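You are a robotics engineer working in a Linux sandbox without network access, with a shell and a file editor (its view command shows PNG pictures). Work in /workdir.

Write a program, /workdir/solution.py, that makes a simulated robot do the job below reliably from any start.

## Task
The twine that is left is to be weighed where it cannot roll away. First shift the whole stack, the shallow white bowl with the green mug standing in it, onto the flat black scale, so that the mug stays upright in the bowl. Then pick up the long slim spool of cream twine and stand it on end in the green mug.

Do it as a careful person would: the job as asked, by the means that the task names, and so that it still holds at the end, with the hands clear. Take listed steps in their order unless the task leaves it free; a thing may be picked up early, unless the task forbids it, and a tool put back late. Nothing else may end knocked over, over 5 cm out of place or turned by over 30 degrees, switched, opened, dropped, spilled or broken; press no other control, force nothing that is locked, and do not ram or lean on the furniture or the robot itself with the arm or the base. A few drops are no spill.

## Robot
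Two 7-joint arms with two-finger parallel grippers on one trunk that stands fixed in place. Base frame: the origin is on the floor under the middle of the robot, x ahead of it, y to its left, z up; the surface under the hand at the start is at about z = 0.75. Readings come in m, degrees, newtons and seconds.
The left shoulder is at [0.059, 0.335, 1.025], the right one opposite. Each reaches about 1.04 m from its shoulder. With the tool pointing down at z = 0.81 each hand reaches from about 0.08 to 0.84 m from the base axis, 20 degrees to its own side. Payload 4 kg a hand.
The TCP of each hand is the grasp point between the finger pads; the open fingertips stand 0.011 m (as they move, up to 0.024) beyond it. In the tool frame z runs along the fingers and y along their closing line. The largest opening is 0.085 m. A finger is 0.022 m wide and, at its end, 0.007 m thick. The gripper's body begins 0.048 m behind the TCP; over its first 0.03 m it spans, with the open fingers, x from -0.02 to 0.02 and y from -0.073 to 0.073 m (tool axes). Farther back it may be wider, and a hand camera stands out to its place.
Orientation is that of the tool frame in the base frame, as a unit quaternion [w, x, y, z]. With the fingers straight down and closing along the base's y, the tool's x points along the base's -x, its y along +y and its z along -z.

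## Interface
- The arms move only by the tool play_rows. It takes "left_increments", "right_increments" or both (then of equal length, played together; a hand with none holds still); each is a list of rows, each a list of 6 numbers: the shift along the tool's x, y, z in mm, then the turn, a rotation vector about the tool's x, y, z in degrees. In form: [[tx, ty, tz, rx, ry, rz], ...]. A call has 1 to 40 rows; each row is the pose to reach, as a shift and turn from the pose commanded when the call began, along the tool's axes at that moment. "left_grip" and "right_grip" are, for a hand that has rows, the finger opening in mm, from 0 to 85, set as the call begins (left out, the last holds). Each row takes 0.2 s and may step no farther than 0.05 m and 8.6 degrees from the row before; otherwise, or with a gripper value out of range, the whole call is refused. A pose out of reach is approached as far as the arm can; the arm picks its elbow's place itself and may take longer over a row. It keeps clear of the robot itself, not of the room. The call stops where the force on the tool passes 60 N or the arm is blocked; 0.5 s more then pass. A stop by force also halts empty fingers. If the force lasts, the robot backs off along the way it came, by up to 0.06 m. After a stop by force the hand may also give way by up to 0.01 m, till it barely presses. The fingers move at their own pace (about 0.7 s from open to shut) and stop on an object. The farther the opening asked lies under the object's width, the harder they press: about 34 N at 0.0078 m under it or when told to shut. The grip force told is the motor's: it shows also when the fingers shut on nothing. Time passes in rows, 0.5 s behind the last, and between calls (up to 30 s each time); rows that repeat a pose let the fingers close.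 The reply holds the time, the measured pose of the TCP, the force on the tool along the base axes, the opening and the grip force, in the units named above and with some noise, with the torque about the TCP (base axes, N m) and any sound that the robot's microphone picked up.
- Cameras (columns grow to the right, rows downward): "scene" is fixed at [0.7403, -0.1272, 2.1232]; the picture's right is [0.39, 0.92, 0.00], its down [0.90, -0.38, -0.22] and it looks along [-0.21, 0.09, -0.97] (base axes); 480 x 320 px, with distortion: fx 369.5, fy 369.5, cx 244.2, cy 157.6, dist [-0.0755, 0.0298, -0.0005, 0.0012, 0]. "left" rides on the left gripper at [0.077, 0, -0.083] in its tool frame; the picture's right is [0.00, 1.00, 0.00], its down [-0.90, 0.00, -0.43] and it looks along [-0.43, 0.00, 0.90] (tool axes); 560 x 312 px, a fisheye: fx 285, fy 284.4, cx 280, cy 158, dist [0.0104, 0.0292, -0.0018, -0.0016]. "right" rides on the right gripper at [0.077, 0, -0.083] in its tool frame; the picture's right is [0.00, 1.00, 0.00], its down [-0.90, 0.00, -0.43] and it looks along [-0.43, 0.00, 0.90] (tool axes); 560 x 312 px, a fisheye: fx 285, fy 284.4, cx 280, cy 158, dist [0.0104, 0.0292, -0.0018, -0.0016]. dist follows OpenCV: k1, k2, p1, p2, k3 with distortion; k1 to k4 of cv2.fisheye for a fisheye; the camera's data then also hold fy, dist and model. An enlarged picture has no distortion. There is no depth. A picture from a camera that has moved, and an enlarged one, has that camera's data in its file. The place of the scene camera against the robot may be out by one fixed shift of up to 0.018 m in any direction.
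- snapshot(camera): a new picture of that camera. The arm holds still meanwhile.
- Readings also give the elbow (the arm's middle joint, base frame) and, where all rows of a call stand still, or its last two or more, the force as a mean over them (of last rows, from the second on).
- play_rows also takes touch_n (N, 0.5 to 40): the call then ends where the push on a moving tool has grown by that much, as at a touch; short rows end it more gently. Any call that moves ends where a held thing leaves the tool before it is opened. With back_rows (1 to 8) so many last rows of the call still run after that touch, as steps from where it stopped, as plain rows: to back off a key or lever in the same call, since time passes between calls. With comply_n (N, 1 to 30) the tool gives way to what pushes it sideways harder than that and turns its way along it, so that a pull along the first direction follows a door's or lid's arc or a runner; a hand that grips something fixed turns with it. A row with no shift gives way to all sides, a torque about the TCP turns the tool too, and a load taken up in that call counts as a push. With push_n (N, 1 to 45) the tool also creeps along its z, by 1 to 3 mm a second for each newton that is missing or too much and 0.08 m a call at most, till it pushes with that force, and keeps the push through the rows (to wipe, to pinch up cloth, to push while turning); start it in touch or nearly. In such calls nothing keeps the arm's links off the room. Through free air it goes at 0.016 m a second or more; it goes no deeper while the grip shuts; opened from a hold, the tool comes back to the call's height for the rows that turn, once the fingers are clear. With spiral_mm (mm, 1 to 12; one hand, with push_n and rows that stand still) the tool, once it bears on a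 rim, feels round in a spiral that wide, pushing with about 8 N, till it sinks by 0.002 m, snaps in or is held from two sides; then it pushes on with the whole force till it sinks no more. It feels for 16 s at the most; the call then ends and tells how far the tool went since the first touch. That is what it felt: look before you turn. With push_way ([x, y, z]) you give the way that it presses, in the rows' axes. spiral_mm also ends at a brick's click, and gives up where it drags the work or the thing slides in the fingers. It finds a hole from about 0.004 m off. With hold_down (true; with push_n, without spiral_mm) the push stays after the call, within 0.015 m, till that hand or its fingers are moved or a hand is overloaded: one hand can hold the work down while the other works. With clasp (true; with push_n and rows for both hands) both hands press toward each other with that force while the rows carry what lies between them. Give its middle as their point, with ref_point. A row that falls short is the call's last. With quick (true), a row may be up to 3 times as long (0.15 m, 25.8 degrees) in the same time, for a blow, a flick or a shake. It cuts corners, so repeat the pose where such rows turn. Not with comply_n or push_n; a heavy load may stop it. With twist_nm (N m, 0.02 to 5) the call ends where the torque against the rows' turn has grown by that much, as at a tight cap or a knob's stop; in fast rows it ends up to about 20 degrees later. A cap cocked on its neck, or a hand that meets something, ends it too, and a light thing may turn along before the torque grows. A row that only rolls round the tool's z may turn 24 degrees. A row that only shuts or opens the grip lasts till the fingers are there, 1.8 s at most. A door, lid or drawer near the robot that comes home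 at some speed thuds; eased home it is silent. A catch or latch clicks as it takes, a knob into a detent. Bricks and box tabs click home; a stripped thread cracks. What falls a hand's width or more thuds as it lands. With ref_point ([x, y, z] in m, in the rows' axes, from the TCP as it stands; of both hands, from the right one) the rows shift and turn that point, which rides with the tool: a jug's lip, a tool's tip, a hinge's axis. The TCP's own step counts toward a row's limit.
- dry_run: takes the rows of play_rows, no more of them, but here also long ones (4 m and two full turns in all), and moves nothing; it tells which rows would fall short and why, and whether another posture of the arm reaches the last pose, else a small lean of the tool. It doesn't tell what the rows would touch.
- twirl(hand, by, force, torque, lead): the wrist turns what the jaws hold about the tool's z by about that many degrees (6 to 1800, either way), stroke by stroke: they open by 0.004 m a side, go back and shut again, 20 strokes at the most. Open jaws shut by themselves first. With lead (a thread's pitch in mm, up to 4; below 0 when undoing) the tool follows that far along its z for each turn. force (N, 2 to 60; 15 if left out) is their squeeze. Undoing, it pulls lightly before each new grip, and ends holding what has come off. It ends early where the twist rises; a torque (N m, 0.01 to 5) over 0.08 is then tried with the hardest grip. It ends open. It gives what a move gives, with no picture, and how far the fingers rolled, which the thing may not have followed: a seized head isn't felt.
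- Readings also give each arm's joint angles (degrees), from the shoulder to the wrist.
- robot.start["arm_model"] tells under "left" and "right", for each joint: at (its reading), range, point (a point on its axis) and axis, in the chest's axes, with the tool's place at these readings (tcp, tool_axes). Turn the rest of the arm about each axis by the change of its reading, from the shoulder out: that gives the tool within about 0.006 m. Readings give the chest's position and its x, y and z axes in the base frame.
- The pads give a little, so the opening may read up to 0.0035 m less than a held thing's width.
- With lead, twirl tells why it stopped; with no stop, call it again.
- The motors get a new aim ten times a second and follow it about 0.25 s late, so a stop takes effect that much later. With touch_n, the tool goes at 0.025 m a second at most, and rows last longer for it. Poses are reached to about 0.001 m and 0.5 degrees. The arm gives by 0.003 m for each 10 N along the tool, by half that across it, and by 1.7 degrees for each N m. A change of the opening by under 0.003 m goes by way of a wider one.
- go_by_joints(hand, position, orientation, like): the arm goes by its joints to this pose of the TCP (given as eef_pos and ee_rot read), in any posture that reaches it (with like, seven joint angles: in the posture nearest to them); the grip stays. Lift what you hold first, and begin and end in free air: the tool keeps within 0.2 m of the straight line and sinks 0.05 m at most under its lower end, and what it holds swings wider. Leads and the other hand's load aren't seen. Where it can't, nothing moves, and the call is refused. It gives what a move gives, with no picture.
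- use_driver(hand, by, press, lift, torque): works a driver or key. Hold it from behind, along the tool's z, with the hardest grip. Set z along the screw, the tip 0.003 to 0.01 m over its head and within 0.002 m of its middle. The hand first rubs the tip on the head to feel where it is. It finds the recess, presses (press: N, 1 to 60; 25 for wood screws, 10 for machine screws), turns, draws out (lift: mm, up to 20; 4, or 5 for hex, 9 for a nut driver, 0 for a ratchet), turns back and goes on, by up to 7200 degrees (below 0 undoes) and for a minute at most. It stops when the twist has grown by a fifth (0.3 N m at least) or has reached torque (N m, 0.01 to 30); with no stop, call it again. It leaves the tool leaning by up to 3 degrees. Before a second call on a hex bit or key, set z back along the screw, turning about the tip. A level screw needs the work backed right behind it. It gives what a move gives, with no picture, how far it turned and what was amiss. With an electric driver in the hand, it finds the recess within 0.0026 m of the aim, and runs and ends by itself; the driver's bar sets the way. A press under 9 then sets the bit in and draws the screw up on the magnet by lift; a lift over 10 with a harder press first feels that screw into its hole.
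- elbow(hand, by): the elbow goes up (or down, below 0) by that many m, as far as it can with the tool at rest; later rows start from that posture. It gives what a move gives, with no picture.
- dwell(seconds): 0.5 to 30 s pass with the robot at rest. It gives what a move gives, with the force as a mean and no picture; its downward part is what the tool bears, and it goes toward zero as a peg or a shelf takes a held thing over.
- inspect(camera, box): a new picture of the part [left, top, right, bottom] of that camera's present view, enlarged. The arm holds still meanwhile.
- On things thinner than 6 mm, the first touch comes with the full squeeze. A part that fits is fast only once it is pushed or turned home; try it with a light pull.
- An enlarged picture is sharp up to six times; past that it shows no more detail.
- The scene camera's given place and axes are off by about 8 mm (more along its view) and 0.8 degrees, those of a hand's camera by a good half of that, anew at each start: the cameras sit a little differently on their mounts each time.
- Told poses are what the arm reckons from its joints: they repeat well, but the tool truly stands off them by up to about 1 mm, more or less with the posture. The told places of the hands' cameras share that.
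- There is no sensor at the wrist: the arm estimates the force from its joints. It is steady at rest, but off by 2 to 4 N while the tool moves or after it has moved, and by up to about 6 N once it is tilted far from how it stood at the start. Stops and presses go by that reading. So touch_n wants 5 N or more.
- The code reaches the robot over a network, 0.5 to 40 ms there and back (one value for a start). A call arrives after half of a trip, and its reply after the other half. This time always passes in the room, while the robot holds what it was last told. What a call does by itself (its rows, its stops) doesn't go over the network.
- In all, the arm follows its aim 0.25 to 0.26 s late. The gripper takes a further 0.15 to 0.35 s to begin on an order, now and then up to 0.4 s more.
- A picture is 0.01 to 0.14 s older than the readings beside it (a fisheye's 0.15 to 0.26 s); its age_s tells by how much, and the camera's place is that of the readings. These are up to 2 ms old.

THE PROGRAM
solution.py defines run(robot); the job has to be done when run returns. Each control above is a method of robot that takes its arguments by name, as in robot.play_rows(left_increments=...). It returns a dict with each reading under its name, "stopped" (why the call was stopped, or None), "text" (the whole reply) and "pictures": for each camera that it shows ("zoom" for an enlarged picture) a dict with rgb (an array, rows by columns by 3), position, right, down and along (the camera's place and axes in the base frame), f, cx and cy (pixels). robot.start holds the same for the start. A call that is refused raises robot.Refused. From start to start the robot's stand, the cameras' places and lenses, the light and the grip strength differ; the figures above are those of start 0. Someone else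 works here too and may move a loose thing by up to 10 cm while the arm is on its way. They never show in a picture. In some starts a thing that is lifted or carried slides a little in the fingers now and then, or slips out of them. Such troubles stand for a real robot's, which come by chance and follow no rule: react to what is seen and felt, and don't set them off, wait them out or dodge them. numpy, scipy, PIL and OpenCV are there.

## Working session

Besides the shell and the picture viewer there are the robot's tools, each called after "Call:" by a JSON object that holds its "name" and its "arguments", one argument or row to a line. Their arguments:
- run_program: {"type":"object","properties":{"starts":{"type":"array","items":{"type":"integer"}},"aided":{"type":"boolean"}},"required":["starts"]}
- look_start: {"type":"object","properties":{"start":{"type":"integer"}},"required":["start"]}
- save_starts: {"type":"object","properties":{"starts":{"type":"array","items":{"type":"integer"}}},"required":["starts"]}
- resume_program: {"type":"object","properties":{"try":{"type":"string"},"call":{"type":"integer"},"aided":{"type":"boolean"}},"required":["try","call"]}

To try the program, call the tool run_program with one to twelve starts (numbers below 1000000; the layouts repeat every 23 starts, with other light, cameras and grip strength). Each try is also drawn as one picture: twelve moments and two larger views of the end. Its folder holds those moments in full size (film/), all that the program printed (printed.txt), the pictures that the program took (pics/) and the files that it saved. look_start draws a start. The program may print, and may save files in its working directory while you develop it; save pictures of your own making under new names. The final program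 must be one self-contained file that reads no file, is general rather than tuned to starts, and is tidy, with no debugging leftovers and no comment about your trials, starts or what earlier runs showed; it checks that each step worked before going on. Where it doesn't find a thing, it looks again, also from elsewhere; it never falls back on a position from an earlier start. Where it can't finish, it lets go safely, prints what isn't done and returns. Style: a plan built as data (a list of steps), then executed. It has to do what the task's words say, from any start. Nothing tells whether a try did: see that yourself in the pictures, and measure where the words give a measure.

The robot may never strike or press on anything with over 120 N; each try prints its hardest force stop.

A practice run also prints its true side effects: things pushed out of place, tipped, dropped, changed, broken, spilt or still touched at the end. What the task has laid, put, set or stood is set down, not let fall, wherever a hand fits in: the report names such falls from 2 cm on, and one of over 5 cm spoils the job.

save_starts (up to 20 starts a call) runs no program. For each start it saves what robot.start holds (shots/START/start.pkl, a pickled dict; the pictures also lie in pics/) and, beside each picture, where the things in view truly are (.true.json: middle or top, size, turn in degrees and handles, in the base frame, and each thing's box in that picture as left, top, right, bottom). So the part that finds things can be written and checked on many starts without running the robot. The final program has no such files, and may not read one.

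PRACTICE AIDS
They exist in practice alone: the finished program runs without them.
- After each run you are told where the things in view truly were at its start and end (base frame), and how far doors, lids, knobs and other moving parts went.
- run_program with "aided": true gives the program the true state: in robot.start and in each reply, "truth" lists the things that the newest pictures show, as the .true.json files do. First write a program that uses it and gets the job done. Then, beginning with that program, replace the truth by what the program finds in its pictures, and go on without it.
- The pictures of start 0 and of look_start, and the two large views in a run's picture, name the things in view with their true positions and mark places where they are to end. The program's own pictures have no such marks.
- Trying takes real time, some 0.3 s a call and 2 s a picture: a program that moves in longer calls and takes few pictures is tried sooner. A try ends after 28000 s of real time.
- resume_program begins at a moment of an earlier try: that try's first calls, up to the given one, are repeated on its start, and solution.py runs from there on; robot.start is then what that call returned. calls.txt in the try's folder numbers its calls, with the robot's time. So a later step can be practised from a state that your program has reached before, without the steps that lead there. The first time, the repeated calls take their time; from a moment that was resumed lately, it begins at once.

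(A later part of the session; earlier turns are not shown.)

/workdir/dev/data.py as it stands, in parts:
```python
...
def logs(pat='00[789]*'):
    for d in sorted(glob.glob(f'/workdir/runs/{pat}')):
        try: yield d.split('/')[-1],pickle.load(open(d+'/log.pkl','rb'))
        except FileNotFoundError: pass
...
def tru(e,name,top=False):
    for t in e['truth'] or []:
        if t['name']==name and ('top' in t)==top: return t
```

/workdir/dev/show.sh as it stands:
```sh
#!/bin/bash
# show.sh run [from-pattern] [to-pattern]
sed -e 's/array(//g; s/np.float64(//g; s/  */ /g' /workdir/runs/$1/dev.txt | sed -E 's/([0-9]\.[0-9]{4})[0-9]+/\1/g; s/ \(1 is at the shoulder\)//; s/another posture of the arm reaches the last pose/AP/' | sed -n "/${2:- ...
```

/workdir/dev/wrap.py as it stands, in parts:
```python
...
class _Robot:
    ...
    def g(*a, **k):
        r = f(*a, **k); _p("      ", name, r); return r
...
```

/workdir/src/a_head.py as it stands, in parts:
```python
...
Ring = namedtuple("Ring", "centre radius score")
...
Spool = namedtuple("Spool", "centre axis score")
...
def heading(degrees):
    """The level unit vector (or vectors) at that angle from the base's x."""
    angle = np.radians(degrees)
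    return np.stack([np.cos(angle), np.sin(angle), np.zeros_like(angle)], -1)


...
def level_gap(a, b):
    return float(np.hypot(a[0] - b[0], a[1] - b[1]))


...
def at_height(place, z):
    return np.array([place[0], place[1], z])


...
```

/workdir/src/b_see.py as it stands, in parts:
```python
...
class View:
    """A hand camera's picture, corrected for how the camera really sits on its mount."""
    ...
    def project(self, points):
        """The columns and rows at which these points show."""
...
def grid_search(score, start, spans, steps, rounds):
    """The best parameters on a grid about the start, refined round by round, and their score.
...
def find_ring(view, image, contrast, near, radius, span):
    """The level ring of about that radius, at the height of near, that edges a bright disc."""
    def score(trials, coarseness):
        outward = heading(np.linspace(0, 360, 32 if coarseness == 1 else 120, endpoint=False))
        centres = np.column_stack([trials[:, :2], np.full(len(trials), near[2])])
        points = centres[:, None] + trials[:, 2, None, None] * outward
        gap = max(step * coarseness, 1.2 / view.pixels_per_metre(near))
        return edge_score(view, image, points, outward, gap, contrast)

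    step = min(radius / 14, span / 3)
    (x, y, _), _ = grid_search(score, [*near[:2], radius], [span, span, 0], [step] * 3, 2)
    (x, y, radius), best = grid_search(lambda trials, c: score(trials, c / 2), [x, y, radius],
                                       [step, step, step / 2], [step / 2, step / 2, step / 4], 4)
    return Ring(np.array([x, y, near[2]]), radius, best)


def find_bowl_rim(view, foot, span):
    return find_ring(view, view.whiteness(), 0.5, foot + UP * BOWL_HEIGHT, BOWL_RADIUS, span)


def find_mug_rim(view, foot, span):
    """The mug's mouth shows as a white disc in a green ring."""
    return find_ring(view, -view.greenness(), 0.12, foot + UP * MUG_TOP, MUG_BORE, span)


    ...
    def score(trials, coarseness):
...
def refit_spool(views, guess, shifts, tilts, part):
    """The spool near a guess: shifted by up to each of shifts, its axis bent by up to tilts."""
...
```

```bash
cd /workdir; sed -n 122,152p src/d_job.py; cat dev/wrap.py; cat dev/sum.py; python dev/sum.py 011
```

```text
    def take_stack(self):
        rig = self.rig
        self.locate_stack()
        if self.stack_is_on_pan():
            return
        grips = self.reach_for_rim()
        for distance in (0.11, 0.04):
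            if not rig.move({hand: backed(grips[hand], distance) for hand in HANDS}, STEADY):
                raise Trouble("the hands were stopped above the bowl")
            rims = [find_bowl_rim(rig.look(hand), self.stack.foot, 0.12) for hand in HANDS]
            best = max(rims, key=lambda ring: ring.score)
            if best.score < 0.3 or level_gap(best.centre, self.stack.foot) > 0.008:
                raise Trouble("the bowl is no longer where it was")
        if not rig.move(grips, GENTLE, touch=8):
            raise Trouble("the fingers met something on their way to the rim")
        rig.set_grip(HANDS, 0)
        self.load = "stack"
        if len(self.hands_on_rim()) < 2:
            raise Trouble("the fingers have not caught the rim")
        self.patches = {hand: mug_patch(rig.look(hand)) for hand in HANDS}

    def hands_on_rim(self):
        return [hand for hand in HANDS if self.rig.holds(hand, 0.002, 0.014)]

    def move_stack(self, foot):
        """Carry the stack, level, until its foot is there."""
        rig = self.rig
        for _ in range(4):
            starts = {hand: rig.pose(hand) for hand in HANDS}
            rig.move({hand: shifted(starts[hand], foot - self.stack.foot) for hand in HANDS}, STEADY)
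            shift = np.mean([rig.pose(hand).place - starts[hand].place for hand in HANDS], 0)


# ---------------------------------------------------------------- dev logging
import pickle as _pickle, sys as _sys, traceback as _tb, time as _time
_LOG = []; _OUT = open("dev.txt", "w"); _TRUTH = {}; _STEP = [""]
np.set_printoptions(precision=4, suppress=True, linewidth=200)
def _p(*a): print(*a, file=_OUT, flush=True)
class _Robot:
    def __init__(s, r): s._r = r; s.start = r.start; s.Refused = r.Refused; s.last = r.start
    def __getattr__(s, name):
        f = getattr(s._r, name)
        def call(**k):
            try: r = f(**k)
            except s._r.Refused as e:
                _p("   REFUSED", name, e); raise
            if name == "dry_run":
                if "fall short" in r["text"] or "every row" not in r["text"]: _p("   dry", r["text"][:230].replace("\n", " "))
                return r
            if "left_eef_pos" in r:
                s.last = r
                hs = [h for h in HANDS if h + "_increments" in k or k.get("hand") == h]
                _p("  ", name[:4], r["time_s"], *[f"{h[0]} {r[h+'_eef_pos']} w{r[h+'_width']} F{r[h+'_force']} q{[round(v) for v in r[h+'_joint angles']]}" for h in hs], "STOP " + str(r["stopped"]) if r["stopped"] else "",
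                   *[">> " + l for l in r["text"].split("\n") if l.split(":")[0] not in r and "allow a turn" not in l and l.strip()])
            for c, pic in r.get("pictures", {}).items():
                _LOG.append(dict(tag=_STEP[0], cam=c, hand=k.get("camera"), pic=pic, truth=r.get("truth"), mount=_JOB[0].rig.mounts.get(k.get("camera")),
                                 state={a: b for a, b in s.last.items() if a not in ("pictures", "text", "truth", "arm_model")}))
                _p("   PIC", len(_LOG) - 1, k, *[f"{t['name']} {t['centre']} y{t.get('yaw')} t{t.get('tilt')}" for t in r.get("truth") or [] if t["name"] in ("bead dish", "mug", "twine spool", "cord scale") and "centre" in t])
            return r
        return call
def _spy(name):
    f = globals()[name]
    def g(*a, **k):
        r = f(*a, **k); _p("      ", name, r); return r
    globals()[name] = g
for _n in ("find_bowl_rim", "find_mug_rim", "fit_mount", "find_scale", "facing_pan", "find_lying_spool", "refit_spool", "overlap", "find_handle"): _spy(_n)
_JOB = [None]
def _wrap(step):
    def act(job):
        _JOB[0] = job; _STEP[0] = step.name; _p("==", step.name)
        try: step.action(job)
        except Trouble as t:
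            _p("!! TROUBLE", t); raise
    return step._replace(action=act)
PLAN = [_wrap(s) for s in PLAN]
_run = run
def run(robot):
    try: _run(_Robot(robot))
    except Exception: _p(_tb.format_exc()); raise
    finally: _pickle.dump(_LOG, open("log.pkl", "wb"))
import sys,re,glob,pickle,numpy as np
# one-line summary per run: troubles, joint moves, scores, truth
for d in sorted(glob.glob('/workdir/runs/'+sys.argv[1]+'*'),key=lambda s:int(s.split('start')[-1])):
    try: t=open(d+'/dev.txt').read()
    except FileNotFoundError: print(d,'no log'); continue
    t=re.sub(r'array\(|np\.float64\(','',t)
    def sc(name,sec=None):
        u=t
        if sec: u=''.join(x for x in re.split(r'(?m)^== ',t) if x.startswith(sec))
        return ' '.join(f'{float(x):.2f}' for x in re.findall(name+r' .*score=([-\d.e]+)',u))
    out=f"{d.split('/')[-1]} gbj{t.count('   go_b')} ref{t.count('REFUSED')} dry{t.count('   dry ')} cal {' '.join(f'{float(x)*1000:.1f}' for x in re.findall(r'fit_mount .*\]\), ([-\d.e]+)',t))} | pre {sc('find_bowl_rim','take the bowl')} | ov {' '.join(x[:4] for x in re.findall(r'overlap ([\d.]+)',t))} | sc {sc('find_scale')} | sp {sc('find_lying_spool')} | held {sc('refit_spool')}"
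    m=re.findall(r'refit_spool .*axis=\[([^\]]*)\]',''.join(x for x in re.split(r'(?m)^== ',t) if x.startswith(('check the spool','set it straight'))))
    out+=' | lean '+' '.join(f"{np.degrees(np.arccos(min(1,abs(float(x.split(',')[2]))))):.0f}" for x in m)
    L=pickle.load(open(d+'/log.pkl','rb')); T={}
    for e in L:
        for x in e['truth'] or []: T[x['name'],'top' in x]=x
    if T:
        try:
            s,m,b,p=T['twine spool',False],T['mug',True],T['bead dish',False],T['cord scale pan',True]
            f=lambda a,b:np.round((np.array(a)-b)[:2]*1000).astype(int)
            out+=f" | TRUE tilt {s['tilt']} sp-mug {f(s['centre'],m['top'])} mug-bowl {f(m['top'],b['centre'])} bowl-pan {f(b['centre'],p['top'])} yaw {b['yaw']}"
        except KeyError: pass
    print(out)
    for x in re.findall(r'(?m)^(?:!!|Traceback).*',t): print('     ',x)
011_start3 gbj2 ref0 dry10 cal 0.5 0.4 | pre 0.88 0.51 0.58 0.37 0.52 | ov 0.98 0.98 | sc 0.75 0.88 0.18 0.79 | sp 0.66 0.86 0.85 | held 0.96 0.91 | lean 6 | TRUE tilt 180 sp-mug [ 2 -2] mug-bowl [0 0] bowl-pan [ 1 -1] yaw -95.0
011_start5 gbj1 ref0 dry8 cal 0.5 0.8 | pre 0.87 0.52 0.60 0.37 0.54 | ov 0.98 0.98 | sc 0.85 0.87 0.18 0.77 | sp 0.58 0.84 0.83 | held 1.04 0.99 0.93 | lean 5 | TRUE tilt 180 sp-mug [ 3 -3] mug-bowl [2 0] bowl-pan [-3 -1] yaw -93.0
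011_start7 gbj1 ref0 dry8 cal 0.7 0.7 | pre 0.90 0.58 0.57 0.45 0.52 | ov 0.98 0.99 | sc 0.88 0.87 0.21 0.78 | sp 0.68 0.86 0.84 | held 1.02 0.93 | lean 1 | TRUE tilt 180 sp-mug [ 2 -4] mug-bowl [-2  0] bowl-pan [ 1 -2] yaw -92.0
011_start8 gbj2 ref0 dry14 cal 0.5 0.7 | pre 0.90 0.57 0.58 0.45 0.56 | ov 0.87 0.93 | sc 0.82 0.88 0.17 0.79 | sp 0.66 0.87 0.85 | held 1.07 0.94 | lean 3 | TRUE tilt 180 sp-mug [ 2 -2] mug-bowl [ 0 -1] bowl-pan [1 0] yaw -90.0
011_start9 gbj3 ref0 dry16 cal 0.6 0.5 | pre 0.90 0.58 0.57 0.45 0.52 | ov 0.96 0.95 | sc 0.76 0.89 0.17 0.79 | sp 0.71 0.88 0.84 | held 0.99 0.95 | lean 7 | TRUE tilt 180 sp-mug [6 1] mug-bowl [0 0] bowl-pan [5 1] yaw -91.0
011_start11 gbj2 ref0 dry8 cal 0.4 0.8 | pre 0.89 0.53 0.57 0.40 0.51 | ov 0.88 0.96 | sc 0.81 0.87 0.20 0.80 | sp 0.67 0.87 0.86 | held 0.86 0.86 0.87 0.87 0.87 0.91 | lean 18 3 1 1 | TRUE tilt 180 sp-mug [ 3 -3] mug-bowl [1 0] bowl-pan [1 0] yaw -92.0
011_start14 gbj3 ref0 dry4 cal 0.4 0.7 | pre 0.91 0.56 0.60 0.41 0.56 | ov 0.98 0.98 | sc 0.87 0.89 0.18 0.79 | sp 0.73 0.90 0.86 | held 0.95 0.94 1.00 0.94 | lean 1 | TRUE tilt 180 sp-mug [ 0 -5] mug-bowl [ 0 -1] bowl-pan [4 1] yaw -89.0
011_start15 gbj1 ref0 dry10 cal 0.7 0.8 | pre 0.93 0.57 0.54 0.44 0.50 | ov 0.98 0.98 | sc 0.91 0.90 0.17 0.82 | sp 0.76 0.89 0.86 | held 0.94 0.91 | lean 2 | TRUE tilt 180 sp-mug [ 3 -3] mug-bowl [0 0] bowl-pan [2 0] yaw -89.0
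011_start16 gbj3 ref0 dry10 cal 0.4 1.3 | pre 0.94 0.59 0.58 0.42 0.56 | ov 0.80 0.93 | sc 0.85 0.90 0.22 0.80 | sp 0.79 0.89 0.86 | held 1.07 1.05 0.96 | lean 6 | TRUE tilt 180 sp-mug [ 3 -5] mug-bowl [-1  0] bowl-pan [ 5 -1] yaw -90.0
011_start17 gbj0 ref0 dry0 cal 0.5 0.8 | pre 0.93 0.60 0.60 0.44 0.55 | ov 0.98 0.98 | sc 0.89 0.87 0.20 0.80 | sp 0.74 0.87 0.85 | held 0.97 0.92 | lean 3 | TRUE tilt 180 sp-mug [ 2 -4] mug-bowl [ 0 -1] bowl-pan [-2 -3] yaw -92.0
011_start18 gbj2 ref0 dry2 cal 0.4 0.8 | pre 0.91 0.54 0.59 0.41 0.54 | ov 0.88 0.96 | sc 0.82 0.87 0.19 0.80 | sp 0.70 0.88 0.84 | held 1.02 0.93 | lean 3 | TRUE tilt 180 sp-mug [ 1 -3] mug-bowl [-1 -1] bowl-pan [3 0] yaw -90.0
011_start19 gbj3 ref0 dry12 cal  | pre  | ov  | sc  | sp  | held  | lean  | TRUE tilt 90 sp-mug [416 130] mug-bowl [0 0] bowl-pan [   2 -330] yaw -90.0
      !! TROUBLE the stack is no longer where it was
      !! TROUBLE the stack is no longer where it was
      !! TROUBLE the stack is no longer where it was
      !! TROUBLE the stack is no longer where it was
```

```bash
cd /workdir; dev/show.sh 011_start19 | head -90; cat dev/lg.py dev/data.py
```

```text
== find the stack
 play 8.6 r [0.4566, -0.4679, 1.1251] w0.0852 F[1.4, 4.1, 1.8] q[-43, 18, -34, 74, 10, 91, 11] 
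 play 15.4 l [0.4129, 0.032, 1.1479] w0.0852 F[-2.9, 1.3, -0.6] q[26, 8, -16, 82, 2, 73, -1] 
 PIC 0 {'camera': 'left'} bead dish [0.42, -0.15, 0.767] y-90.0 t0 twine spool [0.836, -0.02, 0.77] y56.0 t90 mug [0.42, -0.168, 0.802] y-90.0 t0 cord scale [0.4, 0.18, 0.759] y-90.0 t0
 find_bowl_rim Ring(centre=[ 0.4228, -0.148 , 0.783 ]), radius=0.0846), score=0.8514)
 find_mug_rim Ring(centre=[ 0.4225, -0.1468, 0.85 ]), radius=0.0370), score=0.5555)
 play 18.1 l [0.3949, -0.1089, 0.9969] w0.0852 F[-1.0, 2.3, -2.5] q[40, 25, -19, 88, 12, 51, -9] 
 PIC 1 {'camera': 'left'} bead dish [0.42, -0.15, 0.767] y-90.0 t0 twine spool [0.836, -0.02, 0.77] y56.0 t90 mug [0.42, -0.168, 0.802] y-90.0 t0 cord scale [0.4, 0.18, 0.759] y-90.0 t0
 find_bowl_rim Ring(centre=[ 0.4224, -0.1484, 0.783 ]), radius=0.0840), score=0.9257)
 find_mug_rim Ring(centre=[ 0.4224, -0.1475, 0.85 ]), radius=0.0378), score=0.6430)
 find_handle -89.9100
== true the cameras
 play 23.9 l [0.4604, 0.4694, 1.1239] w0.0852 F[-1.2, 0.2, -1.4] q[-12, 15, 10, 75, -3, 90, 22] 
 play 28.1 r [0.396, -0.1078, 1.0156] w0.0852 F[1.6, -0.1, 3.0] q[32, 18, -20, 94, 24, 76, -116] 
 PIC 2 {'camera': 'right'} bead dish [0.42, -0.15, 0.767] y-90.0 t0 twine spool [0.836, -0.02, 0.77] y56.0 t90 mug [0.42, -0.168, 0.802] y-90.0 t0 cord scale [0.4, 0.18, 0.759] y-90.0 t0
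 find_bowl_rim Ring(centre=[ 0.4179, -0.148 , 0.783 ]), radius=0.0818), score=0.9110)
 find_mug_rim Ring(centre=[ 0.4178, -0.148 , 0.85 ]), radius=0.0360), score=0.5653)
 play 36.7 r [0.4484, -0.1898, 0.9175] w0.0852 F[2.5, 2.9, 0.4] q[-28, 40, -58, 99, 18, 61, 89] 
 PIC 3 {'camera': 'right'} bead dish [0.42, -0.15, 0.767] y-90.0 t0 twine spool [0.836, -0.02, 0.77] y56.0 t90 mug [0.42, -0.168, 0.802] y-90.0 t0
 find_bowl_rim Ring(centre=[ 0.4217, -0.1495, 0.783 ]), radius=0.0803), score=0.8547)
 find_mug_rim Ring(centre=[ 0.4251, -0.1485, 0.85 ]), radius=0.0384), score=0.1507)
!! TROUBLE the stack is no longer where it was
 play 38.4 r [0.4481, -0.1893, 1.0006] w0.0852 F[0.8, 0.6, 0.7] q[-30, 34, -62, 90, 13, 74, 90] 
 play 44.5 r [0.4565, -0.4676, 1.1251] w0.0852 F[0.3, 1.9, 1.0] q[-42, 17, -32, 74, 9, 91, 11] 
== find the stack
 play 50.3 l [0.3964, -0.1099, 0.9973] w0.0852 F[0.5, 3.5, -1.1] q[39, 25, -20, 88, 12, 51, -9] 
 PIC 4 {'camera': 'left'} bead dish [0.42, -0.15, 0.767] y-90.0 t0 twine spool [0.836, -0.02, 0.77] y56.0 t90 mug [0.42, -0.168, 0.802] y-90.0 t0 cord scale [0.4, 0.18, 0.759] y-90.0 t0
 find_bowl_rim Ring(centre=[ 0.4224, -0.148 , 0.783 ]), radius=0.0840), score=0.9211)
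 find_mug_rim Ring(centre=[ 0.4221, -0.1472, 0.85 ]), radius=0.0377), score=0.6406)
 find_handle -89.9443
== true the cameras
 play 56.2 l [0.4606, 0.4689, 1.127] w0.0852 F[-1.5, 1.0, -2.1] q[-12, 15, 9, 74, -2, 91, 22] 
 play 60.4 r [0.397, -0.1067, 1.0174] w0.0852 F[2.3, 2.2, 0.9] q[32, 19, -19, 93, 23, 76, -116] 
 PIC 5 {'camera': 'right'} bead dish [0.42, -0.15, 0.767] y-90.0 t0 twine spool [0.836, -0.02, 0.77] y56.0 t90 mug [0.42, -0.168, 0.802] y-90.0 t0 cord scale [0.4, 0.18, 0.759] y-90.0 t0
 find_bowl_rim Ring(centre=[ 0.4179, -0.1476, 0.783 ]), radius=0.0818), score=0.9121)
 find_mug_rim Ring(centre=[ 0.4179, -0.1478, 0.85 ]), radius=0.0360), score=0.5473)
 dry right hand would fall short: row 4 (row 4: joint 6, 7 at its end; short by 0.01 m and 13.0 degrees; AP)
 dry right hand would fall short: row 8 (row 8: joint 6, 7 at its end; short by 0.001 m and 12.0 degrees; AP)
 play 68.1 r [0.4635, -0.1742, 0.9175] w0.0852 F[2.4, 1.7, 1.0] q[54, 61, 90, 91, -60, 106, -176] 
 PIC 6 {'camera': 'right'} bead dish [0.42, -0.15, 0.767] y-90.0 t0 twine spool [0.836, -0.02, 0.77] y56.0 t90 mug [0.42, -0.168, 0.802] y-90.0 t0
 find_bowl_rim Ring(centre=[ 0.422 , -0.1487, 0.783 ]), radius=0.0803), score=0.8471)
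 find_mug_rim Ring(centre=[ 0.4247, -0.1482, 0.85 ]), radius=0.0379), score=0.1523)
!! TROUBLE the stack is no longer where it was
 play 69.5 r [0.462, -0.176, 0.9867] w0.0852 F[2.3, 0.8, -0.4] q[53, 60, 99, 85, -59, 118, -175] 
 dry right hand would fall short: row 1, 2, 3, 4 (row 1: joint 6, 7 at its end; short by 0.078 m and 37.0 degrees; AP)
 dry right hand would fall short: row 7, 8 (row 7: joint 6, 7 at its end; short by 0.019 m and 157.0 degrees; AP)
 go_b 79.8 r [0.4558, -0.4679, 1.1245] w0.0852 F[0.8, 3.2, 0.4] q[-37, 16, -25, 75, 7, 90, 13] 
 play 81.1 r [0.456, -0.4678, 1.1244] w0.0852 F[1.3, 1.7, -0.2] q[-37, 16, -25, 74, 7, 91, 13] 
== find the stack
 play 86.9 l [0.3952, -0.1096, 0.9981] w0.0852 F[-0.7, 3.9, -0.7] q[39, 25, -20, 88, 12, 52, -10] 
 PIC 7 {'camera': 'left'} bead dish [0.42, -0.15, 0.767] y-90.0 t0 twine spool [0.836, -0.02, 0.77] y56.0 t90 mug [0.42, -0.168, 0.802] y-90.0 t0 cord scale [0.4, 0.18, 0.759] y-90.0 t0
 find_bowl_rim Ring(centre=[ 0.4217, -0.148 , 0.783 ]), radius=0.0840), score=0.9245)
 find_mug_rim Ring(centre=[ 0.4213, -0.1472, 0.85 ]), radius=0.0376), score=0.6451)
 find_handle -89.8012
== true the cameras
 play 92.8 l [0.4622, 0.4694, 1.1225] w0.0852 F[-0.2, 3.7, -0.6] q[-13, 15, 9, 75, -2, 90, 22] 
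 play 96.9 r [0.3954, -0.1067, 1.0186] w0.0852 F[0.9, 2.1, 2.9] q[37, 18, -12, 94, 21, 75, -113] 
 PIC 8 {'camera': 'right'} bead dish [0.42, -0.15, 0.767] y-90.0 t0 twine spool [0.836, -0.02, 0.77] y56.0 t90 mug [0.42, -0.168, 0.802] y-90.0 t0 cord scale [0.4, 0.18, 0.759] y-90.0 t0
 find_bowl_rim Ring(centre=[ 0.4179, -0.148 , 0.783 ]), radius=0.0818), score=0.9143)
 find_mug_rim Ring(centre=[ 0.4181, -0.1478, 0.85 ]), radius=0.0360), score=0.5591)
 dry right hand would fall short: row 4 (row 4: joint 6, 7 at its end; short by 0.01 m and 13.0 degrees; AP)
 dry right hand would fall short: row 8 (row 8: joint 6, 7 at its end; short by 0.002 m and 11.0 degrees; AP)
 play 104.6 r [0.4625, -0.1748, 0.9177] w0.0852 F[0.0, 1.2, 0.3] q[54, 61, 90, 91, -60, 106, -175] 
 PIC 9 {'camera': 'right'} bead dish [0.42, -0.15, 0.767] y-90.0 t0 twine spool [0.836, -0.02, 0.77] y56.0 t90 mug [0.42, -0.168, 0.802] y-90.0 t0
 find_bowl_rim Ring(centre=[ 0.422 , -0.1484, 0.783 ]), radius=0.0803), score=0.8462)
 find_mug_rim Ring(centre=[ 0.4247, -0.1477, 0.85 ]), radius=0.0380), score=0.1558)
!! TROUBLE the stack is no longer where it was
 play 106.0 r [0.4609, -0.1757, 0.9861] w0.0852 F[2.7, 1.6, 1.9] q[54, 60, 99, 85, -59, 118, -176] 
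 dry right hand would fall short: row 1, 2, 3, 4 (row 1: joint 6, 7 at its end; short by 0.078 m and 37.0 degrees; AP)
 dry right hand would fall short: row 7, 8 (row 7: joint 6, 7 at its end; short by 0.019 m and 157.0 degrees; AP)
 go_b 116.3 r [0.4562, -0.4679, 1.1248] w0.0852 F[2.1, 3.1, 0.6] q[-36, 16, -23, 74, 6, 91, 13] 
 play 117.6 r [0.4562, -0.4679, 1.1249] w0.0852 F[2.2, 1.7, 2.2] q[-36, 16, -24, 75, 6, 90, 14] 
== find the stack
 play 123.4 l [0.3918, -0.109, 0.9978] w0.0852 F[-0.6, 4.9, 0.0] q[40, 25, -19, 88, 11, 51, -9] 
 PIC 10 {'camera': 'left'} bead dish [0.42, -0.15, 0.767] y-90.0 t0 twine spool [0.836, -0.02, 0.77] y56.0 t90 mug [0.42, -0.168, 0.802] y-90.0 t0 cord scale [0.4, 0.18, 0.759] y-90.0 t0
 find_bowl_rim Ring(centre=[ 0.422 , -0.1484, 0.783 ]), radius=0.0840), score=0.9230)
 find_mug_rim Ring(centre=[ 0.422 , -0.1477, 0.85 ]), radius=0.0377), score=0.6388)
 find_handle -90.0292
== true the cameras
 play 129.3 l [0.463, 0.4694, 1.1231] w0.0852 F[-1.5, 3.5, -0.1] q[-12, 15, 10, 74, -3, 91, 22] 
 play 136.8 l [0.426, 0.1805, 1.0602] w0.0852 F[-0.3, 3.5, -0.5] q[33, 18, 15, 83, -4, 88, -172] 
 play 144.2 l [0.4593, 0.4685, 1.1268] w0.0852 F[-0.3, 4.3, -0.6] q[-12, 15, 10, 74, -2, 91, 22] 
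 play 148.3 r [0.3974, -0.1068, 1.0174] w0.0852 F[1.0, 0.5, -0.2] q[37, 18, -12, 94, 21, 75, -114] 
 PIC 11 {'camera': 'right'} bead dish [0.42, -0.15, 0.767] y-90.0 t0 twine spool [0.836, -0.02, 0.77] y56.0 t90 mug [0.42, -0.168, 0.802] y-90.0 t0 cord scale [0.4, 0.18, 0.759] y-90.0 t0
 find_bowl_rim Ring(centre=[ 0.4179, -0.1476, 0.783 ]), radius=0.0818), score=0.9140)
 find_mug_rim Ring(centre=[ 0.4179, -0.1476, 0.85 ]), radius=0.0360), score=0.5458)
 dry right hand would fall short: row 4 (row 4: joint 6, 7 at its end; short by 0.01 m and 13.0 degrees; AP)
 dry right hand would fall short: row 8 (row 8: joint 6, 7 at its end; short by 0.001 m and 12.0 degrees; AP)
 play 156.1 r [0.4625, -0.1744, 0.9178] w0.0852 F[1.3, 1.1, 2.2] q[54, 61, 90, 92, -60, 107, -175] 
 PIC 12 {'camera': 'right'} bead dish [0.42, -0.15, 0.767] y-90.0 t0 twine spool [0.836, -0.02, 0.77] y56.0 t90 mug [0.42, -0.168, 0.802] y-90.0 t0 cord scale [0.4, 0.18, 0.759] y-90.0 t0
import sys,cv2,numpy as np,pickle,glob
# usage: lg.py cols cellwidth tags(comma or all) runs...
cols,W=int(sys.argv[1]),int(sys.argv[2]); tags=sys.argv[3].split(',')
ims=[]
for r in sys.argv[4:]:
    for d in sorted(glob.glob(f'runs/{r}*')):
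        for i,e in enumerate(pickle.load(open(d+'/log.pkl','rb'))):
            if tags!=['all'] and e['tag'] not in tags: continue
            im=e['pic']['rgb'][...,::-1]; H=int(W*0.6); k=min(W/im.shape[1],H/im.shape[0])
            im=cv2.resize(im,None,fx=k,fy=k,interpolation=cv2.INTER_AREA); c=np.zeros((H,W,3),np.uint8); c[:im.shape[0],:im.shape[1]]=im[:H,:W]
            cv2.putText(c,f"{d[5:]} {i} {e['tag']}",(3,12),0,0.42,(0,255,255),1); ims.append(c)
while len(ims)%cols: ims.append(ims[0]*0)
cv2.imwrite('dev/g.png',np.vstack([np.hstack(ims[i:i+cols]) for i in range(0,len(ims),cols)]))
import pickle,glob,numpy as np
def logs(pat='00[789]*'):
    for d in sorted(glob.glob(f'/workdir/runs/{pat}')):
        try: yield d.split('/')[-1],pickle.load(open(d+'/log.pkl','rb'))
        except FileNotFoundError: pass
def get(L,tag,cam=None):
    return [e for e in L if e['tag']==tag and (cam is None or e['cam']==cam)]
def tru(e,name,top=False):
    for t in e['truth'] or []:
        if t['name']==name and ('top' in t)==top: return t
```

```bash
cd /workdir; python - <<'E'
import pickle,cv2,numpy as np,sys
sys.path.insert(0,'dev')
L=pickle.load(open('runs/011_start19/log.pkl','rb'))
ims=[]
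for i in (1,2,3):
    im=L[i]['pic']['rgb'][...,::-1]
    ims.append(cv2.resize(im,None,fx=1.5,fy=1.5,interpolation=cv2.INTER_CUBIC))
L2=pickle.load(open('runs/011_start16/log.pkl','rb'))
ims.append(cv2.resize(L2[3]['pic']['rgb'][...,::-1],None,fx=1.5,fy=1.5,interpolation=cv2.INTER_CUBIC))
cv2.imwrite('dev/g.png',np.vstack([np.hstack(ims[:2]),np.hstack(ims[2:])]))
E
grep -h "find_mug_rim" runs/011*/dev.txt runs/010*/dev.txt | sed 's/.*score=//' | cut -c1-4 | sort | uniq -c | tr '\n' ' '
```

```text
      3 0.15       1 0.16       1 0.32       1 0.37       4 0.46       4 0.47       2 0.48       5 0.49       3 0.50       1 0.51       9 0.52       8 0.53       9 0.54       9 0.55       9 0.56      11 0.57      10 0.58       8 0.59       2 0.60       7 0.61       7 0.62       6 0.63       9 0.64       4 0.65       2 0.66       2 0.67       3 0.68       3 0.69       4 0.70       3 0.71       2 0.73       2 0.75       1 0.76       1 0.79 
```

View /workdir/dev/g.png

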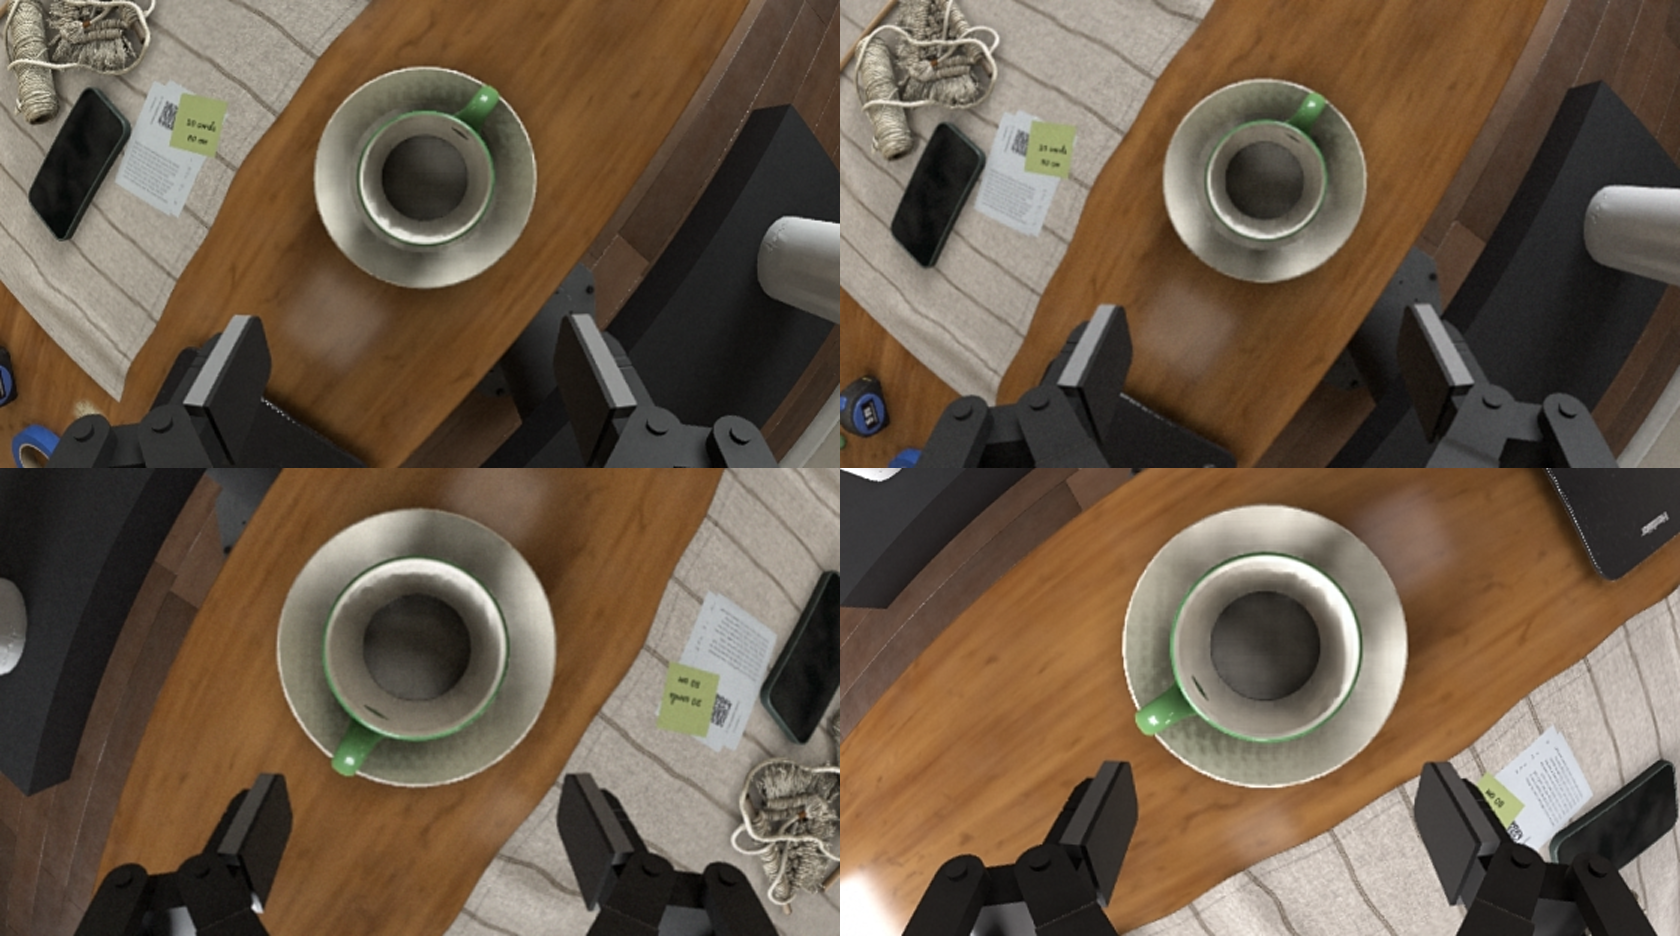

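```bash
cd /workdir; python - <<'E'
import re
s=open('src/b_see.py').read()
old=s[s.index('    step = min(radius / 14, span / 3)'):s.index('    return Ring(np.array([x, y, near[2]]), radius, best)')]
new='''    step = min(radius / 14, span / 3)
    rough, _ = grid_search(score, [*near[:2], radius], [span, span, step], [step, step, step / 2], 2)
    (x, y, radius), best = grid_search(lambda trials, c: score(trials, c / 2), rough,
                                       [step, step, step], [step / 2, step / 2, step / 4], 4)
'''
open('src/b_see.py','w').write(s.replace(old,new))
E
cp dev/see.py dev/see_old.py; cat src/a_head.py src/b_see.py > dev/see.py
cat > dev/t6.py <<'E'
import sys; sys.path.insert(0,'/workdir/dev')
import numpy as np, time, see, see_old
from data import *
from scipy.spatial.transform import Rotation
def view(S,e,mount=True):
    w,x,y,z=e['state'][e['hand']+'_ee_rot']
    return S.View(e['pic'],Rotation.from_quat([x,y,z,w]).as_matrix(),e['mount'] if mount else np.zeros(6))
if __name__=='__main__':
    rows=[]
    for name,L in logs('01[01]*'):
        for i,e in enumerate(L):
            if e['tag'] not in('find the stack','true the cameras','check the stack on the scale'): continue
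            b=tru(e,'bead dish')
            if b is None: continue
            foot=np.array(b['centre']); foot[2]=0.75 if foot[2]<0.775 else 0.768
            r=[]
            for S in (see_old,see):
                v=view(S,e,False); t=time.time()
                B=S.find_bowl_rim(v,foot+[0.011,-0.007,0],0.13); M=S.find_mug_rim(v,S.at_height(B.centre,foot[2]),0.03)
                r+=[B.score,M.score,B.radius,M.radius,*B.centre[:2],*M.centre[:2],time.time()-t]
            rows.append(r)
            if abs(r[1]-r[10])>0.05 or abs(r[0]-r[9])>0.03: print(name,i,np.round(r,4))
    R=np.array(rows); print(len(R),R.min(0).round(3),R.max(0).round(3),sep='\n')
E
python dev/t6.py
```

```text
011_start19 3 [ 0.8552  0.1508  0.0803  0.0384  0.4217 -0.1495  0.4251 -0.1486  0.045
  0.8552  0.6934  0.0803  0.0358  0.4217 -0.1495  0.4215 -0.1487  0.0754]
011_start19 6 [ 0.8474  0.1526  0.0803  0.0379  0.4221 -0.1488  0.4247 -0.1483  0.0288
  0.8474  0.6925  0.0803  0.0359  0.4221 -0.1488  0.4217 -0.148   0.0635]
011_start19 9 [ 0.8463  0.156   0.0803  0.0381  0.4221 -0.1481  0.4247 -0.1477  0.0309
  0.8463  0.693   0.0803  0.0359  0.4221 -0.1481  0.4216 -0.1476  0.0691]
139
[ 0.7    0.151  0.08   0.035  0.412 -0.209  0.413 -0.208  0.021  0.7
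  0.461  0.08   0.035  0.412 -0.209  0.413 -0.208  0.042]
[0.945 0.791 0.086 0.04  0.428 0.238 0.427 0.237 0.058 0.945 0.791 0.086
 0.04  0.428 0.238 0.427 0.237 0.093]
```

```bash
cd /workdir; dev/show.sh 011_start11 | sed -n '/== take the spool/,$p' | sed 's/bead dish[^t]*t[0-9]* //; s/cord scale.*//' | cut -c1-230
```

```text
== take the spool
 play 144.8 l [0.7392, 0.0253, 1.0007] w0.0853 F[0.8, 0.0, -0.7] q[4, 48, -44, 64, 45, 49, -25] 
 play 146.6 l [0.7124, 0.0584, 1.0002] w0.0645 F[0.9, 0.2, -0.8] q[-3, 36, -32, 95, 64, 5, -44] 
 play 148.7 l [0.7131, 0.0587, 0.8486] w0.0645 F[-0.2, -0.8, -0.5] q[23, 47, 9, 102, 38, -27, -30] 
 PIC 24 {'camera': 'left', 'box': [143, 0, 415, 272]} twine spool [0.836, -0.02, 0.77] y56.0 t90
 find_lying_spool Spool(centre=[ 0.8325, -0.0175, 0.769 ]), axis=[ 0.8549, -0.5188, 0. ]), score=0.8623)
 play 150.9 l [0.7617, 0.0262, 0.8027] w0.0645 F[-0.8, -0.9, -0.2] q[24, 57, 8, 90, 38, -23, -32] 
 play 154.4 l [0.7921, 0.0084, 0.7753] w0.0645 F[-0.2, 1.0, -0.1] q[22, 63, 5, 81, 39, -20, -34] 
 play 160.9 l [0.792, 0.0082, 0.7754] w0.0392 F[0.6, -0.7, -0.7] q[22, 62, 5, 81, 39, -20, -34] 
== carry it to the mug
 play 162.4 l [0.7926, 0.0077, 0.8353] w0.0392 F[-0.6, -0.5, -1.5] q[19, 56, -1, 82, 46, -13, -37] 
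 play 165.5 l [0.7467, 0.0291, 1.0154] w0.0392 F[0.5, 1.6, -0.6] q[-3, 41, -38, 85, 57, 13, -35] 
 play 171.2 l [0.5385, 0.126, 1.0352] w0.0392 F[0.6, 1.2, -0.1] q[-8, 52, -44, 49, -2, 102, -71] 
 play 175.9 r [0.4545, -0.0005, 1.0857] w0.0853 F[0.0, 0.5, 0.3] q[6, 22, -18, 85, -32, 68, -92] 
== aim it at the mug
 PIC 25 {'camera': 'right'} twine spool [0.536, 0.122, 0.983] y29.0 t179 mug [0.419, 0.163, 0.82] y-91.0 t0 
 find_bowl_rim Ring(centre=[0.4179, 0.1809, 0.801 ]), radius=0.0844), score=0.6286)
 play 179.3 l [0.424, 0.184, 1.0361] w0.0392 F[0.4, 0.8, 0.1] q[-26, 37, -48, 81, -7, 90, -64] 
 PIC 26 {'camera': 'right', 'box': [175, 75, 389, 289]} twine spool [0.422, 0.181, 0.984] y30.0 t179 mug [0.419, 0.163, 0.82] y-91.0 t0 
 refit_spool Spool(centre=[0.4218, 0.1818, 0.9846]), axis=[ 0.0423, 0.0429, -0.9982]), score=0.8641)
 play 180.7 l [0.4243, 0.1845, 1.0143] w0.0392 F[0.0, 1.3, 0.7] q[-26, 41, -47, 82, -8, 88, -62] 
 PIC 27 {'camera': 'right', 'box': [178, 62, 386, 270]} twine spool [0.42, 0.179, 0.963] y30.0 t177 mug [0.419, 0.163, 0.82] y-91.0 t0 
 refit_spool Spool(centre=[0.4217, 0.1818, 0.967 ]), axis=[ 0.0159, 0.0146, -0.9998]), score=0.8567)
 play 182.0 l [0.4232, 0.1838, 1.0107] w0.0392 F[0.3, 0.6, 0.0] q[-27, 42, -48, 82, -8, 88, -62] 
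== stand it in the mug
 play 188.6 l [0.4226, 0.1835, 0.9073] w0.0392 F[0.7, 1.7, 2.0] q[-25, 49, -44, 90, -4, 75, -57] STOP stopped in row 30 (left hand): the force on the tool changed by as much as was asked; the commanded pose now lies on t
 play 189.7 l [0.4239, 0.1834, 0.9073] w0.0392 F[0.9, 1.5, 2.4] q[-25, 50, -44, 89, -4, 76, -57] STOP stopped in row 3 (left hand): the force on the tool changed by as much as was asked; the commanded pose now lies on th
 play 192.0 l [0.4239, 0.1835, 0.9073] w0.0721 F[0.4, 1.5, 1.2] q[-25, 50, -44, 89, -4, 76, -57] 
 play 194.7 l [0.4714, 0.2321, 0.9811] w0.0721 F[-1.0, 1.1, 0.9] q[-26, 48, -43, 73, -4, 93, -57] 
== check the spool in the mug
 play 196.8 l [0.5372, 0.3203, 1.0854] w0.0853 F[-1.0, 0.5, 1.1] q[-25, 50, -40, 42, -2, 117, -59] 
 PIC 28 {'camera': 'left', 'box': [209, 41, 349, 181]} twine spool [0.416, 0.17, 0.856] y37.0 t180 mug [0.419, 0.162, 0.82] y-91.0 t0 
 play 198.1 r [0.4518, -0.0009, 1.0851] w0.0853 F[-2.1, 0.7, 0.5] q[6, 22, -18, 86, -32, 68, -92] 
 PIC 29 {'camera': 'right', 'box': [209, 43, 349, 183]} twine spool [0.416, 0.17, 0.856] y37.0 t180 mug [0.419, 0.162, 0.82] y-91.0 t0 
 refit_spool Spool(centre=[0.4047, 0.152 , 0.8578]), axis=[0.19 , 0.247 , 0.9502]), score=0.8741)
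 PIC 30 {'camera': 'right'} twine spool [0.416, 0.17, 0.856] y37.0 t180 mug [0.419, 0.162, 0.82] y-91.0 t0 
 find_bowl_rim Ring(centre=[0.4175, 0.182 , 0.801 ]), radius=0.0846), score=0.6518)
== set it straight if it leans
 play 200.6 l [0.4675, 0.217, 1.0012] w0.0721 F[0.5, 1.7, 2.1] q[-24, 44, -43, 74, -4, 92, -60] 
 play 208.5 l [0.415, 0.1653, 0.9067] w0.0721 F[-0.6, 1.3, 2.1] q[-22, 46, -44, 93, -4, 71, -60] 
 play 215.0 l [0.4149, 0.1654, 0.9074] w0.0389 F[-0.5, 0.2, 4.1] q[-22, 46, -44, 93, -4, 71, -60] 
 play 218.3 l [0.4191, 0.18, 1.0353] w0.0389 F[0.5, 0.8, 0.3] q[-25, 36, -47, 82, -8, 89, -63] 
 PIC 31 {'camera': 'right'} twine spool [0.423, 0.183, 0.983] y30.0 t179 mug [0.419, 0.163, 0.82] y-91.0 t0 
 find_bowl_rim Ring(centre=[0.4179, 0.1816, 0.801 ]), radius=0.0848), score=0.5937)
 play 219.6 l [0.4198, 0.18, 1.036] w0.0389 F[-0.4, 0.1, -0.1] q[-25, 36, -47, 82, -8, 89, -63] 
 PIC 32 {'camera': 'right', 'box': [172, 75, 386, 289]} twine spool [0.424, 0.183, 0.984] y30.0 t179 mug [0.419, 0.163, 0.82] y-91.0 t0 
 refit_spool Spool(centre=[0.4244, 0.1844, 0.9838]), axis=[ 0.0392, 0.0363, -0.9986]), score=0.8684)
 play 221.0 l [0.4181, 0.1783, 1.0155] w0.0389 F[0.9, 0.1, 0.2] q[-25, 39, -46, 83, -9, 88, -62] 
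 PIC 33 {'camera': 'right', 'box': [174, 62, 382, 270]} twine spool [0.42, 0.179, 0.963] y30.0 t178 mug [0.419, 0.163, 0.82] y-91.0 t0 
 refit_spool Spool(centre=[0.418 , 0.1783, 0.9692]), axis=[-0.0099, -0.0073, -0.9999]), score=0.8675)
 play 222.3 l [0.4192, 0.1791, 1.0098] w0.0389 F[-0.4, 1.8, 0.5] q[-26, 40, -47, 84, -8, 87, -62] 
 play 228.8 l [0.4193, 0.1794, 0.9076] w0.0389 F[0.1, 1.3, 1.8] q[-24, 48, -43, 91, -4, 73, -58] STOP stopped in row 30 (left hand): the force on the tool changed by as much as was asked; the commanded pose now lies on t
 play 229.8 l [0.4197, 0.1791, 0.9076] w0.0389 F[0.6, 1.6, 1.7] q[-24, 48, -43, 91, -4, 73, -58] STOP stopped in row 3 (left hand): the force on the tool changed by as much as was asked; the commanded pose now lies on th
 play 232.2 l [0.4199, 0.1802, 0.9077] w0.0729 F[-0.4, 0.7, 0.1] q[-24, 48, -43, 91, -4, 74, -57] 
 play 234.9 l [0.4659, 0.2261, 0.9831] w0.0729 F[-1.8, 1.7, 1.7] q[-26, 46, -42, 75, -5, 91, -57] 
 play 237.0 l [0.5377, 0.3197, 1.085] w0.0853 F[-0.5, 0.9, -0.5] q[-26, 51, -45, 41, 1, 118, -61] 
 PIC 34 {'camera': 'left', 'box': [209, 41, 349, 181]} twine spool [0.423, 0.177, 0.856] y34.0 t180 mug [0.419, 0.162, 0.82] y-91.0 t0 
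 play 238.3 r [0.4518, -0.0009, 1.0851] w0.0853 F[-1.7, 1.1, -0.3] q[6, 22, -18, 86, -32, 68, -92] 
 PIC 35 {'camera': 'right', 'box': [209, 43, 349, 183]} twine spool [0.423, 0.177, 0.856] y34.0 t180 mug [0.419, 0.162, 0.82] y-91.0 t0 
 refit_spool Spool(centre=[0.4209, 0.1768, 0.8555]), axis=[0.02 , 0.01 , 0.9998]), score=0.9062)
 PIC 36 {'camera': 'right'} twine spool [0.423, 0.177, 0.856] y34.0 t180 mug [0.419, 0.162, 0.82] y-91.0 t0 
 find_bowl_rim Ring(centre=[0.4175, 0.1813, 0.801 ]), radius=0.0842), score=0.6471)
== take the hands clear
 dry left hand would fall short: row 1 (row 1: joint 6 at its end; short by 0.04 m and 15.0 degrees; AP)
 dry left hand would fall short: row 4, 5, 6 (row 4: joint 7 at its end; short by 0.012 m and 21.0 degrees; AP)
 go_b 243.4 l [0.4607, 0.4694, 1.1251] w0.0853 F[0.8, 1.7, -0.3] q[-25, 15, -8, 74, 2, 91, 18] 
 play 244.7 l [0.4607, 0.4705, 1.1242] w0.0853 F[0.3, 1.0, 0.7] q[-25, 16, -8, 74, 2, 90, 18] 
 play 249.4 r [0.4613, -0.4686, 1.1256] w0.0853 F[-1.1, 0.9, 1.7] q[-33, 16, -19, 74, 5, 91, 15] 
```

```bash
cd /workdir; cat > dev/t7.py <<'E'
import sys; sys.path.insert(0,'/workdir/dev')
import numpy as np, see as S, cv2
from data import *
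from t6 import view
ims=[]
for name,L in logs(sys.argv[1]):
    Z=[e for e in L if e['tag'] in('check the spool in the mug','set it straight if it leans') and e['cam']=='zoom']
    for a,b in zip(Z,Z[1:]):
        if not(a['hand']=='left' and b['hand']=='right'): continue
        s=tru(a,'twine spool'); m=tru(a,'mug',True) or tru(b,'mug',True)
        if s is None or s['centre'][2]>0.9: continue
        mouth=np.array(m['top']); mouth[2]=0.868
        mid=mouth+S.UP*(S.MUG_FLOOR-S.MUG_TOP+S.SPOOL_LENGTH/2)
        V=[view(S,a),view(S,b)]
        sp=S.refit_spool(V,S.Spool(mid,S.UP,0),0.04*np.eye(3)[:2],np.zeros((0,3)),(0.1,0.5))
        print(name,'err',((sp.centre-s['centre'])*1000).round(1),'off',round(1000*S.level_gap(sp.centre,mouth)),'true off',round(1000*S.level_gap(s['centre'],mouth)),s['tilt'],round(sp.score,2))
        if len(ims)<8:
            for v in V:
                im=np.uint8(v.rgb[...,::-1]).copy()
                for h in (0.015,0.0755):
                    u,w=v.project(sp.centre+S.UP*h+S.heading(np.arange(0,360,20.))*S.SPOOL_RADIUS)
                    for x,y in zip(u,w): cv2.circle(im,(int(x),int(y)),2,(0,0,255),-1)
                ims.append(cv2.resize(im,(380,380)))
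cv2.imwrite('dev/g.png',np.vstack([np.hstack(ims[:4]),np.hstack(ims[4:8])]))
E
python dev/t7.py '011*'
```

```text
011_start11 err [-2.2 -1.3 -0.5] off 13 true off 11 180 0.87
011_start11 err [-1.8 -0.8 -0.5] off 4 true off 4 180 0.91
011_start14 err [ 0.  -2.5 -0.5] off 8 true off 5 180 0.93
011_start15 err [-0.5  0.5 -0.5] off 4 true off 4 180 0.91
011_start16 err [-0.5  1.3 -0.5] off 5 true off 6 180 0.95
011_start17 err [-2.   0.3 -0.5] off 4 true off 4 180 0.92
011_start18 err [ 0.2  1.8 -0.5] off 2 true off 3 180 0.92
011_start3 err [-2.   0.8 -0.5] off 1 true off 3 180 0.9
011_start5 err [-1.8  0.5 -0.5] off 3 true off 4 180 0.93
011_start7 err [-0.8 -2.3 -0.5] off 6 true off 4 180 0.93
011_start8 err [-0.8 -1.8 -0.5] off 4 true off 3 180 0.93
011_start9 err [-2.3 -1.  -0.5] off 4 true off 6 180 0.92
```

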